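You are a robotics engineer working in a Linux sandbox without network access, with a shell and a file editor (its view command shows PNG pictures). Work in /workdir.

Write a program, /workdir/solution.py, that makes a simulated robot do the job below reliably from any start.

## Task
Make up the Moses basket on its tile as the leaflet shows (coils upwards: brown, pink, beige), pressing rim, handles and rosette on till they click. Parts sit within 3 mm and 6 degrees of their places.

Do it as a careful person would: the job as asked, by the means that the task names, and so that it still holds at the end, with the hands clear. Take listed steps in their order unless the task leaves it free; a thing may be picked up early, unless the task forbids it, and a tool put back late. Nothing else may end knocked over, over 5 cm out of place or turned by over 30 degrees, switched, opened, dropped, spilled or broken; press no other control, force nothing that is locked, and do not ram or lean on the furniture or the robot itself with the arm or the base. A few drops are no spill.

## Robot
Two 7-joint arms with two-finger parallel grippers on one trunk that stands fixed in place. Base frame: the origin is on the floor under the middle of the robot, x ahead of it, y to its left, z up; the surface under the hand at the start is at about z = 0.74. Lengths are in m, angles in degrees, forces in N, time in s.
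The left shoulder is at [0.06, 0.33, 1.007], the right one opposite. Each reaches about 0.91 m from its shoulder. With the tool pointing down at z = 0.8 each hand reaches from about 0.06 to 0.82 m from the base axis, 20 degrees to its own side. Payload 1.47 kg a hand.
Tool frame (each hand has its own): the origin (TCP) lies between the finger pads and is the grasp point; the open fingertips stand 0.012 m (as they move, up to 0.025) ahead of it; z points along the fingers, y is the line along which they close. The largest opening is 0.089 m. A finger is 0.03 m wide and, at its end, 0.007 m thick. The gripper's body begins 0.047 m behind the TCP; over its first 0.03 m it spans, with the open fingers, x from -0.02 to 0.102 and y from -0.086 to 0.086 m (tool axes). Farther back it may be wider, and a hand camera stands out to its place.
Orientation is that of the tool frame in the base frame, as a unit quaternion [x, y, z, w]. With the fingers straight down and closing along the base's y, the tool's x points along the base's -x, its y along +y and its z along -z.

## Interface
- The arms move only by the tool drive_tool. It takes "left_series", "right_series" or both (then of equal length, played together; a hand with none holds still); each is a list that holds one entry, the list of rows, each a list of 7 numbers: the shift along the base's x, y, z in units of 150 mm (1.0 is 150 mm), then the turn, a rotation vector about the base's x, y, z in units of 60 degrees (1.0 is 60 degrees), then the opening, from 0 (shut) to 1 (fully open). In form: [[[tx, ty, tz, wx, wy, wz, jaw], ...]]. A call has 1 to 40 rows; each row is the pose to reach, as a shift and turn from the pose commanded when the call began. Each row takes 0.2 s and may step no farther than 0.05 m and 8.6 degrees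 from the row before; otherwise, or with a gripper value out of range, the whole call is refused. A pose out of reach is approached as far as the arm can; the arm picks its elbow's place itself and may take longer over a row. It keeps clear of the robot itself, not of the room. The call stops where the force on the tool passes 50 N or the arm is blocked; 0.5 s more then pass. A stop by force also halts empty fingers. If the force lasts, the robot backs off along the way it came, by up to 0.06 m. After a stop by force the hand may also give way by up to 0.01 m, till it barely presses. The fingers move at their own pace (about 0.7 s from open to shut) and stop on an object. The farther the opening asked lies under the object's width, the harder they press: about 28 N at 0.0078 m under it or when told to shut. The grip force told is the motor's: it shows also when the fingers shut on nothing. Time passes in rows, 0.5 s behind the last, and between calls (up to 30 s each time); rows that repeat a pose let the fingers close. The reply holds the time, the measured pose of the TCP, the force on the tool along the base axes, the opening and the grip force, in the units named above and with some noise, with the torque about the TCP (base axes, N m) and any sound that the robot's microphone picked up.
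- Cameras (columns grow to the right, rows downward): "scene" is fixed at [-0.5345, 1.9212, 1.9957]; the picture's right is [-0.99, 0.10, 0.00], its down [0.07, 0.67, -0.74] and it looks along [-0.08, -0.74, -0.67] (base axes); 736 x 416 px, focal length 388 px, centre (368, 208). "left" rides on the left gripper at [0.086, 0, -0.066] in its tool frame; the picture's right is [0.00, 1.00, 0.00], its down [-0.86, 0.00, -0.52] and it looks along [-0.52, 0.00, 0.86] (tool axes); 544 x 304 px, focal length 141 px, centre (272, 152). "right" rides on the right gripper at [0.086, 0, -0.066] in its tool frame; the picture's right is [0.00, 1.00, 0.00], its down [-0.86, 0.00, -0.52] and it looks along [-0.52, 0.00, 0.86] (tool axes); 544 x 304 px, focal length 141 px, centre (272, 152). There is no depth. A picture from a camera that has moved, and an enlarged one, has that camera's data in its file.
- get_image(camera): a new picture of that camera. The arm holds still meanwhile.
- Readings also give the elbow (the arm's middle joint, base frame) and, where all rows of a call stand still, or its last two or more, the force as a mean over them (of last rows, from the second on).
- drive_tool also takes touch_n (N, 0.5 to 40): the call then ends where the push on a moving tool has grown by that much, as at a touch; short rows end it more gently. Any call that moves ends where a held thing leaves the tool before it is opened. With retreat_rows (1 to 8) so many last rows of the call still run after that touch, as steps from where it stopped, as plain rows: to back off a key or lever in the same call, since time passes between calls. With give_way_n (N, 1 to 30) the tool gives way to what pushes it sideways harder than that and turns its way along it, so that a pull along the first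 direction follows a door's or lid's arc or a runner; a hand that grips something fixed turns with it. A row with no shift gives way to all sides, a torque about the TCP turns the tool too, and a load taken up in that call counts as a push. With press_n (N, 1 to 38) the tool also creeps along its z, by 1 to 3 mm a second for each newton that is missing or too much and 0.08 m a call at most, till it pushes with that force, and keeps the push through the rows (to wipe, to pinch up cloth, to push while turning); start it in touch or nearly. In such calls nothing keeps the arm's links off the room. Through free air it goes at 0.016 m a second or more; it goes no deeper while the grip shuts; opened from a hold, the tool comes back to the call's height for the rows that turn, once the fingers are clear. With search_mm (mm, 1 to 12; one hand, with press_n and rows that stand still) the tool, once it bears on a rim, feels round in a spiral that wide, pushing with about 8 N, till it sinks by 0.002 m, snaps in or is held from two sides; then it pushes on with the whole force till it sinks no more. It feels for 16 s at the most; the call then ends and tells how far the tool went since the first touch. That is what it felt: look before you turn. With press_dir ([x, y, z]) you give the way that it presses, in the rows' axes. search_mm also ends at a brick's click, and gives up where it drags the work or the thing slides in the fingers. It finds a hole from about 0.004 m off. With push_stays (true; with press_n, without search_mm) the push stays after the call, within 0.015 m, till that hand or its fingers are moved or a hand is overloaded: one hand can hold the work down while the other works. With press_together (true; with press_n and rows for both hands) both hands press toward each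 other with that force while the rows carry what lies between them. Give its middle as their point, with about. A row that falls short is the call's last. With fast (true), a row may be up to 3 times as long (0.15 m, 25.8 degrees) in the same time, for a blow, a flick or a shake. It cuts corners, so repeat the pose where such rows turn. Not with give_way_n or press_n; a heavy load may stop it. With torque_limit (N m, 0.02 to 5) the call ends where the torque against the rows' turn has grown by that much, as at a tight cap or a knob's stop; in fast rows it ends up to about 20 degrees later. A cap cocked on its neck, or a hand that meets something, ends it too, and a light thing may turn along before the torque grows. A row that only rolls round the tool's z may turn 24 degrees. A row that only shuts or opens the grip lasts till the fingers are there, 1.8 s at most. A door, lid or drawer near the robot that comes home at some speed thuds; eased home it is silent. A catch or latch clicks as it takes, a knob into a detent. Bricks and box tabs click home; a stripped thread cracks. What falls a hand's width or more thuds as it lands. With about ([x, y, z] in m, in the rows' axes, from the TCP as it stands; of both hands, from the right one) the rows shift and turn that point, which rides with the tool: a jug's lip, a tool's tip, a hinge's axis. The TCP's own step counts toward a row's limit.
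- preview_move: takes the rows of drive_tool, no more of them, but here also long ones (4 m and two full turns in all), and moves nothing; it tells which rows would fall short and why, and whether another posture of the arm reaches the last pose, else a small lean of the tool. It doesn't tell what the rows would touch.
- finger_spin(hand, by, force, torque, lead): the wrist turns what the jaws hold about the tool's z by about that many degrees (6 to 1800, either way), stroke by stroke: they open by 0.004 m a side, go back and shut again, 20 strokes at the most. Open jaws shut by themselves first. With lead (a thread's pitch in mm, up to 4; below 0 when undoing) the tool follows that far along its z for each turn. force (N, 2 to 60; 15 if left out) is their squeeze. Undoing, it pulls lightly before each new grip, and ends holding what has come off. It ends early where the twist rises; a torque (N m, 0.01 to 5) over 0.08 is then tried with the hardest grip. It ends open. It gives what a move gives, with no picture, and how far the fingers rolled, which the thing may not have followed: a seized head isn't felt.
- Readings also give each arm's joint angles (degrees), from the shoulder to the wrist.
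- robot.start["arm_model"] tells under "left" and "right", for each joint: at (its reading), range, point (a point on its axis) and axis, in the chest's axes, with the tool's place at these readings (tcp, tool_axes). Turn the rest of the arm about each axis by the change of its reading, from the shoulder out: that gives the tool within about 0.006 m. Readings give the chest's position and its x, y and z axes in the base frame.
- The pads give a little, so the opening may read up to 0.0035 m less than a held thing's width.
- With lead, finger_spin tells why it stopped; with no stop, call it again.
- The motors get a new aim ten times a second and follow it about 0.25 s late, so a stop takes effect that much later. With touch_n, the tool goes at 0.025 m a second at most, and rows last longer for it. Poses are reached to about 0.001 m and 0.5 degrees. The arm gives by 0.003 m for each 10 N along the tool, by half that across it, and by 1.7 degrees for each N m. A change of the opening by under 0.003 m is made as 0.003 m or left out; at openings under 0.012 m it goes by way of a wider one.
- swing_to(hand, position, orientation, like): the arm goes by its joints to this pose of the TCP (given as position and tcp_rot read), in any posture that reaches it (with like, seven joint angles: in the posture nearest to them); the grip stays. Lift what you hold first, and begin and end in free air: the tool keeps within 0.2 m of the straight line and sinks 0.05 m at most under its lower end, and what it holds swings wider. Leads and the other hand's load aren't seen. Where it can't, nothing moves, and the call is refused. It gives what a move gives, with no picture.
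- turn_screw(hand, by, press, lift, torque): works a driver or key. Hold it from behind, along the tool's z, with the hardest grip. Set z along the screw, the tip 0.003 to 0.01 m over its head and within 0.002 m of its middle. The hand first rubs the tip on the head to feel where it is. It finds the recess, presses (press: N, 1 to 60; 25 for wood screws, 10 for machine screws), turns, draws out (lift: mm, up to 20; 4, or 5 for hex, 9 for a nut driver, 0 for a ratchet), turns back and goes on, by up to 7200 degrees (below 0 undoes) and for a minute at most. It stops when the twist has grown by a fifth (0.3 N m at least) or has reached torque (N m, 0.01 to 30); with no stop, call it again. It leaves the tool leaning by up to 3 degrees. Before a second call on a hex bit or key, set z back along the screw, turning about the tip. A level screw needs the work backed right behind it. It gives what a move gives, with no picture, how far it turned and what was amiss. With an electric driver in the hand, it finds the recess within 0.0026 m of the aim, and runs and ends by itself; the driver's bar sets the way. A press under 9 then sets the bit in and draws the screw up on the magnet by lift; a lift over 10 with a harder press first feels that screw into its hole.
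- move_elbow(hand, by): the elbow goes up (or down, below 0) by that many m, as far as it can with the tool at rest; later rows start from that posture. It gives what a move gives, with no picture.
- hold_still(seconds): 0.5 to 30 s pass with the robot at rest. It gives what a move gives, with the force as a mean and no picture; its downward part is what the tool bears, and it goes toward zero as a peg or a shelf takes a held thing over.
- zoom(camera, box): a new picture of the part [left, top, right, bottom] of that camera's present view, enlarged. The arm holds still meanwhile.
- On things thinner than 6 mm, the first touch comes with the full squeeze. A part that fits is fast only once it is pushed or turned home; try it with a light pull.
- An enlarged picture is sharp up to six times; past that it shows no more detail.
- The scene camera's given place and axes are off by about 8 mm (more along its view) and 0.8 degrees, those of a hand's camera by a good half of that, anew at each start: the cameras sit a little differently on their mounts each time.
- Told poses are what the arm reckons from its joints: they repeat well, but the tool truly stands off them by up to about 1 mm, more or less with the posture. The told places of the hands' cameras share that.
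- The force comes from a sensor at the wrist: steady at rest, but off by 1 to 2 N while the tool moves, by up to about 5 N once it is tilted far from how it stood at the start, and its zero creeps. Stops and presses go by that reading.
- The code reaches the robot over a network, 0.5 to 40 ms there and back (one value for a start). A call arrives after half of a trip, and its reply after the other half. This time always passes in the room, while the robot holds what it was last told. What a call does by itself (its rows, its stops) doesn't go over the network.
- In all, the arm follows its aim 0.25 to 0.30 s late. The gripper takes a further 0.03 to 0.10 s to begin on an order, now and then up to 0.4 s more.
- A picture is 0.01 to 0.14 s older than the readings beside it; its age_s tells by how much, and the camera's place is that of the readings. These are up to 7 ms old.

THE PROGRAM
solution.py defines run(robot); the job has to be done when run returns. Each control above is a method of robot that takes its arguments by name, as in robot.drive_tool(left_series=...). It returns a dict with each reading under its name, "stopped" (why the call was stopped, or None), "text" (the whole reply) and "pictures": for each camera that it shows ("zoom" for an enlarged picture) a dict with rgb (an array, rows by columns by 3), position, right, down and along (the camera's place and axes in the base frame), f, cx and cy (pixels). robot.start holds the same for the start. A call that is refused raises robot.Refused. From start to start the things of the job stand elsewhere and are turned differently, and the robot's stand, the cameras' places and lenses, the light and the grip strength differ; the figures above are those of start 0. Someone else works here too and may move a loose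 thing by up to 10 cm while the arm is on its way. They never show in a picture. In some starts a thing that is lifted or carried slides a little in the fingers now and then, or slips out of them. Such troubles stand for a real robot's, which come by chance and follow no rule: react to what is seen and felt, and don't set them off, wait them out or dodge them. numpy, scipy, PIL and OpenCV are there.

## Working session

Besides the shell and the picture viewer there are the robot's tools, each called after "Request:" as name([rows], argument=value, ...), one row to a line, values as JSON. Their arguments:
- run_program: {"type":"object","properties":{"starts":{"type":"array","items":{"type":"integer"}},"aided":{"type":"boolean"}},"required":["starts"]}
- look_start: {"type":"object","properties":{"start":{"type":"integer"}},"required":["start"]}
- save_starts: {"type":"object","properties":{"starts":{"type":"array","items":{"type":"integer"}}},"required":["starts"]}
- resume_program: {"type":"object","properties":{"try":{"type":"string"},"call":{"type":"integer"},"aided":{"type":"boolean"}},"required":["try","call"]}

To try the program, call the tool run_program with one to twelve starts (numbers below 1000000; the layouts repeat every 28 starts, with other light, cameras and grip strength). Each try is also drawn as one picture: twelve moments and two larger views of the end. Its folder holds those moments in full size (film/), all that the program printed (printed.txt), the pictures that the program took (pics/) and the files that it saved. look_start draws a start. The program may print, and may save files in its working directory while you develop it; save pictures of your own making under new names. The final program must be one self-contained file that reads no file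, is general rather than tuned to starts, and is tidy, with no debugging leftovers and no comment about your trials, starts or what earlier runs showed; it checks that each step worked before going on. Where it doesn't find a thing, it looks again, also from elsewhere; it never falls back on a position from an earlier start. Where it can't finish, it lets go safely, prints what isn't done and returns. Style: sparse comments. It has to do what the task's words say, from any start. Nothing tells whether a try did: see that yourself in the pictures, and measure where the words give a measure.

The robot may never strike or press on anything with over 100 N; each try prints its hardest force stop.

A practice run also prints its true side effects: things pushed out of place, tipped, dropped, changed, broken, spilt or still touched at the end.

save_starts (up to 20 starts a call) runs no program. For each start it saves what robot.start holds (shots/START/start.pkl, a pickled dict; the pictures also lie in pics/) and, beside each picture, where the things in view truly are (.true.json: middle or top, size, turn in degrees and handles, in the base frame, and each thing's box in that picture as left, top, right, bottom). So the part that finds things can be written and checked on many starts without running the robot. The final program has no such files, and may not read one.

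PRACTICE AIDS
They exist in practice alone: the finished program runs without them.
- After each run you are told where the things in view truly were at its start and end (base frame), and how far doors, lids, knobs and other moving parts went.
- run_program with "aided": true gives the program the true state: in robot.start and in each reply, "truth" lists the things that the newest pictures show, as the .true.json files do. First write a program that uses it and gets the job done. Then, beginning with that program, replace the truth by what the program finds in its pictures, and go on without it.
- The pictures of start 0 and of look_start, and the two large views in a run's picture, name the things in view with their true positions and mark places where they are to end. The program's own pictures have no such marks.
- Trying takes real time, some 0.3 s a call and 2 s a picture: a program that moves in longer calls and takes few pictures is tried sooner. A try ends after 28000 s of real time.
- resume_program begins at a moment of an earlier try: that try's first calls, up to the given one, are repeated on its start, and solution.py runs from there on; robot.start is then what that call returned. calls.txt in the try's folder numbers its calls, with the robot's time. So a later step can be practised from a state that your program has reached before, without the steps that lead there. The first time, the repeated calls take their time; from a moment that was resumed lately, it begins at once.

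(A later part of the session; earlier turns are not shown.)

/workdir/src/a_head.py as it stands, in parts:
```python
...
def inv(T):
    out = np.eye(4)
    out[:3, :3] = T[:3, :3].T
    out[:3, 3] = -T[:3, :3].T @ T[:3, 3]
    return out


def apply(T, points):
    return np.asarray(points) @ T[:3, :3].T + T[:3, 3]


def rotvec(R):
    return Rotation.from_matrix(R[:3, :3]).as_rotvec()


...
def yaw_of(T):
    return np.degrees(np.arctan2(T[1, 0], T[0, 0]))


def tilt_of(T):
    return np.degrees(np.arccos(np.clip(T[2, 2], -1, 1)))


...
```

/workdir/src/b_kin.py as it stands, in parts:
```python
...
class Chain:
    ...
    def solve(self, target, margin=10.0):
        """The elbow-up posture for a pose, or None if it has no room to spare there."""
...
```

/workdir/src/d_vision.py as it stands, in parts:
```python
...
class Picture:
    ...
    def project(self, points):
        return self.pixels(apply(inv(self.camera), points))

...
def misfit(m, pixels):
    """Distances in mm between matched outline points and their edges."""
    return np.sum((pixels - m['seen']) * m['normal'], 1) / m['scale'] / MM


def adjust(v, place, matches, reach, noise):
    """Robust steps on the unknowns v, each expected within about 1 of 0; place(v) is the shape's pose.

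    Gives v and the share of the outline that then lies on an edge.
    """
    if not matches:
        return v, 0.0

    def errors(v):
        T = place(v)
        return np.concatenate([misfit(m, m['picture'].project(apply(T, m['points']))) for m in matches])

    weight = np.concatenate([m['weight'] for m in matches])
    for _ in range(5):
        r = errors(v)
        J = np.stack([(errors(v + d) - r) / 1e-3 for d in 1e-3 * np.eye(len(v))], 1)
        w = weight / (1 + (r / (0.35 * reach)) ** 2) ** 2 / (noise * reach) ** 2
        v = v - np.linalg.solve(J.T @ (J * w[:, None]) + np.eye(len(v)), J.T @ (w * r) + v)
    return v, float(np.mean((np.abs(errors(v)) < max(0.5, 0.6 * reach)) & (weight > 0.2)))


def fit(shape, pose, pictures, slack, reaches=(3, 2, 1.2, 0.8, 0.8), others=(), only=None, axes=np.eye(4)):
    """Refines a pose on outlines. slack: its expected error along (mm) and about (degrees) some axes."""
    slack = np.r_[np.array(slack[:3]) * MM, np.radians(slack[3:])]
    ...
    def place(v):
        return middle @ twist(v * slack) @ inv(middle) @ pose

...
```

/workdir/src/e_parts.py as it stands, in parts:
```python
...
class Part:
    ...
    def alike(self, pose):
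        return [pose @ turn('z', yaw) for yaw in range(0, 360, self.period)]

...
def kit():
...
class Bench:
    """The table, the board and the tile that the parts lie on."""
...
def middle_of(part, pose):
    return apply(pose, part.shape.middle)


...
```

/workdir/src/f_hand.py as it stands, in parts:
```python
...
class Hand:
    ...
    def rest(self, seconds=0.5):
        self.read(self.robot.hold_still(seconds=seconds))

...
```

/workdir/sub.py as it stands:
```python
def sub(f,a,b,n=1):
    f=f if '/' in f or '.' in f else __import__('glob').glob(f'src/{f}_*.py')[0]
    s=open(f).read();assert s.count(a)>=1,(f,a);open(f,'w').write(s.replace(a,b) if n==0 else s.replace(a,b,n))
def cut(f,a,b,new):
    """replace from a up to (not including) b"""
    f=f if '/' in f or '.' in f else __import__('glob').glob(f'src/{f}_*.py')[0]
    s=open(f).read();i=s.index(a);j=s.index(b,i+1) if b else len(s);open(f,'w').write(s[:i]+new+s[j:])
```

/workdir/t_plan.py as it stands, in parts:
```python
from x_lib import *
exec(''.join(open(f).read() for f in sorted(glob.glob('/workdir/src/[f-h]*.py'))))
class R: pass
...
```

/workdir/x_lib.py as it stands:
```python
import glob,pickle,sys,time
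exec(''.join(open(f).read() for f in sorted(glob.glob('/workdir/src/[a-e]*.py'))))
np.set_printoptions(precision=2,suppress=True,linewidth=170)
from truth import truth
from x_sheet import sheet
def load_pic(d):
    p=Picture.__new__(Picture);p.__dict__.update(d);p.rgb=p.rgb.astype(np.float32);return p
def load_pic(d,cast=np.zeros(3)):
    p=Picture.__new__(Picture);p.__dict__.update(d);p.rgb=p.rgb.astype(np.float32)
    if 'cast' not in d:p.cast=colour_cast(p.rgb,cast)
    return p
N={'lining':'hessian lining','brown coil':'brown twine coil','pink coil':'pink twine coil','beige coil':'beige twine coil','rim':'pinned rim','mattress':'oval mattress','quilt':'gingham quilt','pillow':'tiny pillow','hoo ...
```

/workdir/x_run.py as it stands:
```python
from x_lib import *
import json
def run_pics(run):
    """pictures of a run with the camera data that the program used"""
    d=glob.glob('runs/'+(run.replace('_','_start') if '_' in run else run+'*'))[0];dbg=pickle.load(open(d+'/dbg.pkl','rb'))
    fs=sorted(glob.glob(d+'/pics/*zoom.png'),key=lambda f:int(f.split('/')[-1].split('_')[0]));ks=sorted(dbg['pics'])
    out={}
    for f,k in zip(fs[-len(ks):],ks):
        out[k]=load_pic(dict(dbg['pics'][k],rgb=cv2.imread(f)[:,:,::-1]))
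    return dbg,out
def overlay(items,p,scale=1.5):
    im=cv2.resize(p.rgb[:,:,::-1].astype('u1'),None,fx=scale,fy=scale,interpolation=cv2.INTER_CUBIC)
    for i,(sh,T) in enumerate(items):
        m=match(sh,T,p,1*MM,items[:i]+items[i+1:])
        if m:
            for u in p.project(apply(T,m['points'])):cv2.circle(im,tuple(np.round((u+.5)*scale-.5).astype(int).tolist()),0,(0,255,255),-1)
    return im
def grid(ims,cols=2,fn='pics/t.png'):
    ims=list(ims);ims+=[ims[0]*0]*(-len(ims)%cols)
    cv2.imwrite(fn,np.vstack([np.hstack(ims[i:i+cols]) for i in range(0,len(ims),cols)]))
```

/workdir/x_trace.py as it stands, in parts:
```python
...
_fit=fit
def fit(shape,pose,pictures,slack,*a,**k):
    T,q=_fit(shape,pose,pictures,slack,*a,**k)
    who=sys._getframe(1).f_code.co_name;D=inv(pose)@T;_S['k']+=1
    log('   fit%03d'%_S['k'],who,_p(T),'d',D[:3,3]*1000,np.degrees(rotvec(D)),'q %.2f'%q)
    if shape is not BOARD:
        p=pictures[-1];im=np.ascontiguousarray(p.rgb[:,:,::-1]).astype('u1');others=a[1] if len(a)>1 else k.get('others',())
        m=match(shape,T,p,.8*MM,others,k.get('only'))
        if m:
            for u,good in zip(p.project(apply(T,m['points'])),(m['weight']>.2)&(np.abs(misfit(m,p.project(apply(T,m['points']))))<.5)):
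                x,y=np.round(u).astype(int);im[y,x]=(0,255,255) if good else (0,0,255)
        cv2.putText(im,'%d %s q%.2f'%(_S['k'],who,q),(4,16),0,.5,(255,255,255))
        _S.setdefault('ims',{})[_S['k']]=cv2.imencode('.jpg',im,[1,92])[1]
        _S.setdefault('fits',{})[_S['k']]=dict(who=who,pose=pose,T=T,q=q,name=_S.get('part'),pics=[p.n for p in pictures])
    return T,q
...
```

```bash
cd /workdir && cp -r src src_v1 && cat > /tmp/e.py <<'E'
import sys;sys.path.insert(0,'/workdir')
from sub import *
cut('d','def adjust(','def fit(','''def adjust(v, place, matches, reach, noise):
    """Robust steps on the unknowns v, each expected within about 1 of 0; place(v) is the shape's pose.

    Blur may swell or shrink the whole outline a little. Gives v and the share of the outline that lies on an edge.
    """
    if not matches:
        return v, 0.0

    def errors(v):
        T = place(v[1:])
        return 0.1 * v[0] + np.concatenate([misfit(m, m['picture'].project(apply(T, m['points']))) for m in matches])

    v, weight = np.r_[0.0, v], np.concatenate([m['weight'] for m in matches])
    for _ in range(4):
        r = errors(v)
        J = np.stack([(errors(v + d) - r) / 1e-3 for d in 1e-3 * np.eye(len(v))], 1)
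        w = weight / (1 + (r / (0.35 * reach)) ** 2) ** 2 / (noise * reach) ** 2
        v = v - np.linalg.solve(J.T @ (J * w[:, None]) + np.eye(len(v)), J.T @ (w * r) + v)
    adjust.bias = 0.1 * v[0]
    return v[1:], float(np.mean((np.abs(errors(v)) < max(0.5, 0.6 * reach)) & (weight > 0.2)))


''')
E
python /tmp/e.py; cat > t_ref.py <<'E'
from x_run import *
import collections
K={p.name:p for p in kit()};out=collections.defaultdict(list)
for r in ('025_1','025_5','025_6','025_11','025_13','025_14','024_10'):
    dbg,P=run_pics(r);b=Bench(*dbg['bench'])
    for k,f in dbg['fits'].items():
        if f['who']=='refine' and len(f['pics'])==2:
            part=K[f['name']];T=min(part.alike(f['T']),key=lambda T:tilt_of(T@inv(part.lying)))
            R=b.rest(part,middle_of(part,T)[:2],yaw_of(T@inv(part.lying)))
            if tilt_of(R@inv(part.lying))>.1:continue
            T,q=fit(part.shape,R,[P[n] for n in f['pics']],(3,3,2,3,3,8),(2.5,1.5,1,.8,.8))
            out[part.name.split()[-1] if 'handle' in part.name else part.name].append([(middle_of(part,T)-middle_of(part,R))[2]*1000,*np.degrees(rotvec(inv(R)@T)),adjust.bias,q])
for n,l in out.items():print('%-11s'%n,len(l),np.mean(l,0),np.std(l,0))
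E
python t_ref.py
```

```text
lining      6 [-0.08 -0.05 -0.18 -0.01  0.02  0.93] [0.36 0.16 0.63 0.02 0.05 0.03]
brown coil  3 [ 0.81  0.25 -0.16  0.01 -0.05  0.96] [0.22 0.34 0.25 0.06 0.02 0.02]
pink coil   8 [ 0.94  0.05 -0.1  -0.05 -0.    0.88] [0.33 1.05 0.35 0.14 0.03 0.03]
beige coil  8 [ 1.1  -0.34 -0.08 -0.1   0.06  0.87] [0.28 0.52 0.21 0.08 0.04 0.01]
rim         17 [ 0.9  -0.23 -0.12 -0.01 -0.02  0.92] [0.47 0.4  0.27 0.07 0.02 0.03]
mattress    9 [ 0.65 -0.13 -0.   -0.   -0.01  0.92] [0.4  0.4  0.37 0.03 0.04 0.05]
quilt       10 [ 0.74  0.05 -0.21  0.02  0.03  0.99] [0.7  0.52 0.46 0.1  0.08 0.01]
pillow      9 [ 0.1  -0.14  1.53 -0.14  0.13  0.99] [0.91 0.35 1.38 0.24 0.04 0.02]
hood        13 [ 1.18 -0.81 -0.69  0.11  0.04  0.85] [0.47 0.28 0.38 0.11 0.04 0.03]
handle      16 [ 0.56  1.01  0.01 -0.02  0.07  0.96] [0.49 0.29 0.1  0.29 0.02 0.03]
```

```bash
cd /workdir; wc -l src/*.py; ls
```

```text
   87 src/a_head.py
   28 src/b2_gripper.py
   62 src/b_kin.py
  111 src/c_shapes.py
  195 src/d_vision.py
  279 src/e_parts.py
  142 src/f_hand.py
   67 src/g_grips.py
  153 src/h_plan.py
  444 src/i_job.py
 1568 total
e1.py
fix0.pkl
fixes.pkl
lg.sh
lib0.py
lq.sh
mk.sh
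mkr.py
pics
runs
shots
solution.py
src
src_v1
start0
sub.py
t.py
t_cal.py
t_det.py
t_kin.py
t_mount.py
t_plan.py
t_ref.py
truth.py
x_cal.py
x_dims.py
x_fits.py
x_hand.py
x_lib.py
x_pics.py
x_run.py
x_sheet.py
x_trace.py
```

```bash
cd /workdir; cat src/a_head.py src/b2_gripper.py src/b_kin.py src/c_shapes.py
```

```text
"""Makes up the Moses basket on its tile, finding every part with the hand cameras."""
import copy
import itertools

import cv2
import numpy as np
from scipy import ndimage
from scipy.spatial import cKDTree
from scipy.spatial.transform import Rotation

MM = 0.001
UP = np.array([0.0, 0.0, 1.0])


class Trouble(Exception):
    """A step did not work out."""


# ---------------------------------------------------------------- poses (4x4)

def shift(x=0.0, y=0.0, z=0.0):
    T = np.eye(4)
    T[:3, 3] = x, y, z
    return T


def turn(axis, degrees):
    T = np.eye(4)
    T[:3, :3] = Rotation.from_euler(axis, degrees, degrees=True).as_matrix()
    return T


def twist(v):
    T = shift(*v[:3])
    T[:3, :3] = Rotation.from_rotvec(v[3:6]).as_matrix()
    return T


def inv(T):
    out = np.eye(4)
    out[:3, :3] = T[:3, :3].T
    out[:3, 3] = -T[:3, :3].T @ T[:3, 3]
    return out


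def apply(T, points):
    return np.asarray(points) @ T[:3, :3].T + T[:3, 3]


def rotvec(R):
    return Rotation.from_matrix(R[:3, :3]).as_rotvec()


def gap(A, B):
    """Distance in m and angle in degrees between two poses."""
    return np.linalg.norm(A[:3, 3] - B[:3, 3]), np.degrees(np.linalg.norm(rotvec(inv(A) @ B)))


def yaw_of(T):
    return np.degrees(np.arctan2(T[1, 0], T[0, 0]))


def tilt_of(T):
    return np.degrees(np.arccos(np.clip(T[2, 2], -1, 1)))


def wrap(degrees, period=360.0):
    return (degrees + period / 2) % period - period / 2


def lifted(T, dz):
    return shift(z=dz) @ T


def at_height(T, z):
    return lifted(T, z - T[2, 3])


def level(x, y, z, yaw=0.0):
    return shift(x, y, z) @ turn('z', yaw)


def down(yaw=0.0, pitch=0.0):
    """Tool pointing down, its camera looking towards yaw; pitch leans the fingers that way."""
    return turn('z', yaw) @ turn('y', 180 - pitch)


MOUNT = shift(0.0863, 0.0, -0.0661) @ turn('y', -31.15) @ turn('z', 90)
WIDEST = 0.089


def fingertip(opening):
    """How far the fingertips stand ahead of the TCP; the linkage swings them forward as it shuts."""
    return np.sqrt(0.055 ** 2 - (opening / 2 - 0.0089) ** 2) - 0.03004


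def gripper_boxes(shut, wide, margin=0.0, camera=False):
    """Boxes in the tool frame that hold the gripper at all openings from shut to wide."""
    tip = max(fingertip(shut), fingertip(wide))
    back = min(fingertip(shut), fingertip(wide))
    boxes = []
    for x, y, z0, z1 in ((0.015, 0.007, back - 0.040, tip), (0.010, 0.0125, back - 0.040, tip - 0.005),
                         (0.016, 0.024, back - 0.058, tip - 0.037)):
        boxes += [((-x, shut / 2, z0), (x, wide / 2 + y, z1)), ((-x, -wide / 2 - y, z0), (x, -shut / 2, z1))]
    span = 0.05 + 0.4 * wide
    boxes += [((-0.016, -span, -0.08), (0.016, span, tip - 0.056))]
    if camera:
        boxes += [((-0.02, -0.055, -0.077), (0.104, 0.055, -0.047)), ((-0.045, -0.055, -0.25), (0.104, 0.055, -0.07))]
    return [(np.array(low) - margin, np.array(high) + margin) for low, high in boxes]


def box_corners(low, high):
    return np.array(np.meshgrid(*zip(low, high))).reshape(3, -1).T


# ---------------------------------------------------------------- kinematics

class Chain:
    """An arm's joints, to tell beforehand which poses it reaches and in which posture."""

    def __init__(self, model, chest):
        self.at = np.radians(model['at'])
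        self.low, self.high = np.radians(model['range']).T
        self.points = np.array(model['point']) + chest
        self.axes = np.array(model['axis'])
        self.axes /= np.linalg.norm(self.axes, axis=1)[:, None]
        self.cross = [np.cross(np.eye(3), a) for a in self.axes]
        self.tool = shift(*(np.array(model['tcp']) + chest))
        self.tool[:3, :3] = Rotation.from_matrix(np.array(model['tool_axes']).T).as_matrix()
        self.shoulder = self.points[0]
        self.sense = np.sign(self.axes[0, 2])
        self.roll_sense = np.sign(self.axes[6] @ self.tool[:3, 2])

    def forward(self, q):
        T = np.eye(4)
        points, axes = np.empty((7, 3)), np.empty((7, 3))
        for i, d in enumerate(q - self.at):
            points[i] = T[:3, :3] @ self.points[i] + T[:3, 3]
            axes[i] = T[:3, :3] @ self.axes[i]
            K, step = self.cross[i], np.eye(4)
            step[:3, :3] += np.sin(d) * K + (1 - np.cos(d)) * K @ K
            step[:3, 3] = self.points[i] - step[:3, :3] @ self.points[i]
            T = T @ step
        return T @ self.tool, points, axes

    def solve(self, target, margin=10.0):
        """The elbow-up posture for a pose, or None if it has no room to spare there."""
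        out = target[:3, 3] - 0.25 * target[:3, 2] - self.shoulder
        if np.linalg.norm(out) > 0.76:
            return None
        q = np.radians([0.0, 10.0, 0.0, 100.0, 0.0, 70.0, 0.0])
        q[0] = self.sense * np.arctan2(out[1], out[0])
        rest = inv(self.forward(q)[0]) @ target
        q[6] = self.roll_sense * np.arctan2(rest[1, 0] - rest[0, 1], rest[0, 0] + rest[1, 1])
        free = [0, 1, 3, 4, 5, 6]
        for _ in range(40):
            T, points, axes = self.forward(q)
            error = np.r_[target[:3, 3] - T[:3, 3], 0.3 * rotvec(target @ inv(T))]
            if np.linalg.norm(error) < 0.5 * MM:
                break
            J = np.vstack([np.cross(axes, T[:3, 3] - points).T, 0.3 * axes.T])[:, free]
            step = np.linalg.solve(J.T @ J + 1e-4 * np.eye(6), J.T @ error)
            q[free] += step * min(1.0, 0.4 / np.abs(step).max())
        else:
            return None
        q = (q + np.pi) % (2 * np.pi) - np.pi
        room = np.degrees(np.minimum(q - self.low, self.high - q)).min()
        if room < margin or np.linalg.norm(points[4] - self.shoulder) > self.stretch:
            return None
        return q

    @property
    def stretch(self):
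        upper, fore = self.points[3] - self.points[0], self.points[4] - self.points[3]
        return np.linalg.norm(upper) + np.linalg.norm(fore) - 0.008


# ---------------------------------------------------------------- shapes (given in mm)

class Shape:
    """A mesh of coloured sheets, each a grid of points that is closed along its first axis."""

    def __init__(self, *sheets):
        points, quads, edges, colours = [], [], [], []
        for grid, colour in sheets:
            n, m = grid.shape[:2]
            index = len(points) + np.arange(n * m).reshape(n, m)
            after, before = np.roll(index, -1, 0), np.roll(index, 1, 0)
            closed = np.allclose(grid[:, 0], grid[:, -1])
            up = np.r_[1:m, 1 if closed else m - 2]
            under = np.r_[m - 2 if closed else 1, 0:m - 1]
            quads.append(np.stack([index[:, :-1], after[:, :-1], after[:, 1:], index[:, 1:]], -1))
            round_ = np.stack([index, after, index[:, up], after[:, up],
                               index[:, under], after[:, under]], -1)
            along = np.stack([a[:, s] for a in (index, after, before)
                              for s in (np.s_[:-1], np.s_[1:])], -1)
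            edges += [round_[:, :m - closed], along]
            points += list(grid.reshape(-1, 3) * MM)
            colours += list(np.broadcast_to(colour, (n, m)).ravel())
        self.points, self.colours = np.array(points), np.array(colours)
        self.quads = np.vstack([q.reshape(-1, 4) for q in quads])
        self.edges = np.vstack([e.reshape(-1, 6) for e in edges])
        self.low, self.high = self.points.min(0), self.points.max(0)
        self.middle = (self.low + self.high) / 2
        self.radius = np.linalg.norm(self.points - self.middle, axis=1).max()
        self.cloud = self.sprinkle(max(0.8 * MM, self.radius / 65))

    def squashed(self, share):
        shape = copy.copy(self)
        shape.points = self.points * (1, share, 1)
        return shape

    def sprinkle(self, spacing):
        """Points all over the surface."""
        cloud = []
        for a, b, c, d in self.points[self.quads]:
            n, m = (int(np.linalg.norm(side, axis=1).max() / spacing) + 1
                    for side in ([b - a, c - d], [d - a, c - b]))
            s, t = np.mgrid[0:n + 1, 0:m + 1].reshape(2, -1, 1) / np.reshape([n, m], (2, 1, 1))
            cloud.append((a + s * (b - a)) * (1 - t) + (d + s * (c - d)) * t)
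        cloud = np.vstack(cloud)
        return cloud[np.unique(np.round(cloud / spacing), axis=0, return_index=True)[1]]


def oval(profile, colour, power=2.0, at=(0, 0), count=48):
    """Superellipses with the half axes and heights of a profile."""
    t = np.linspace(0, 2 * np.pi, count, endpoint=False)
    c, s = np.cos(t), np.sin(t)
    r = (np.abs(c) ** power + np.abs(s) ** power) ** (-1 / power)
    return np.stack([np.stack([at[0] + a * r * c, at[1] + b * r * s, z + 0 * t], -1)
                     for a, b, z in profile], 1), colour


def turned(profile, colour, at=(0, 0), z=0.0):
    return oval([(r, r, z + h) for r, h in profile], colour, at=at, count=16)


def ring(a, b, a_in, b_in, height, power, edge, colour):
    return oval([(a_in, b_in, 0), (a - edge, b - edge, 0), (a, b, edge), (a, b, height - edge),
                 (a - edge, b - edge, height), (a_in, b_in, height), (a_in, b_in, 0)], colour, power)


def cushion(a, b, height, power, edge, colour):
    return oval([(0, 0, 0), (a - edge, b - edge, 0), (a, b, edge), (a, b, height - edge),
                 (a - 0.3 * edge, b - 0.3 * edge, height - 0.3 * edge), (a - edge, b - edge, height),
                 (a / 2, b / 2, height), (0, 0, height)], colour, power)


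def pin(at, z, r=1.5, height=6.0, tip=0.8, taper=1.5, colour='wood'):
    return turned([(r, 0), (r, height - taper), (tip, height), (0, height)], colour, at, z)


def bead(at, r=4.1, height=9.0, foot=3.2, neck=2.7, low=1.5, high=1.7):
    return turned([(0, 0), (foot, 0), (r, low), (r, height - high), (neck, height), (0, height)],
                  'wood', at)


def arch(half, foot, spring, top, r):
    t = np.linspace(0, np.pi, 11)
    path = np.vstack([[half, foot], np.c_[half * np.cos(t), spring + (top - spring) * np.sin(t)],
                      [-half, foot]])
    out = np.vstack([[1, 0], np.c_[np.cos(t), np.sin(t)], [-1, 0]])
    rows = []
    for a in np.linspace(0, 2 * np.pi, 8, endpoint=False):
        xz = path + r * np.cos(a) * out
        rows.append(np.c_[xz[:, 0], np.full(len(xz), r * np.sin(a)), xz[:, 1]])
    return np.array(rows), 'brown'


def canopy(half, pivot, rise, depth, front, back, power):
    rib = np.radians(np.linspace(back, 90, 9))
    t = np.linspace(0, np.pi, 17)
    c, s = np.cos(t), np.sin(t)
    r = (np.abs(c) ** power + np.abs(s) ** power) ** (-1 / power)
    rows = []
    for angles, less, lead in ((rib, 0.0, front), (rib[::-1], 2.0, front)):
        rows += [np.c_[lead * np.sin(a) - (depth - less) * r * s * np.cos(a), (half - less) * r * c,
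                       pivot + (rise - less) * r * s * np.sin(a)] for a in angles]
    return np.array(rows), 'gingham'


def slab(a, b, height, colour):
    """A block that hangs from z = 0; only its upper edges have its colour."""
    corners = np.array([(-a, -b, 0), (a, -b, 0), (a, b, 0), (-a, b, 0)], float)
    rows = [corners * 0 - height * UP, corners - height * UP, corners, corners * 0]
    return np.stack(rows, 1), ['shade', 'shade', colour, colour]
```

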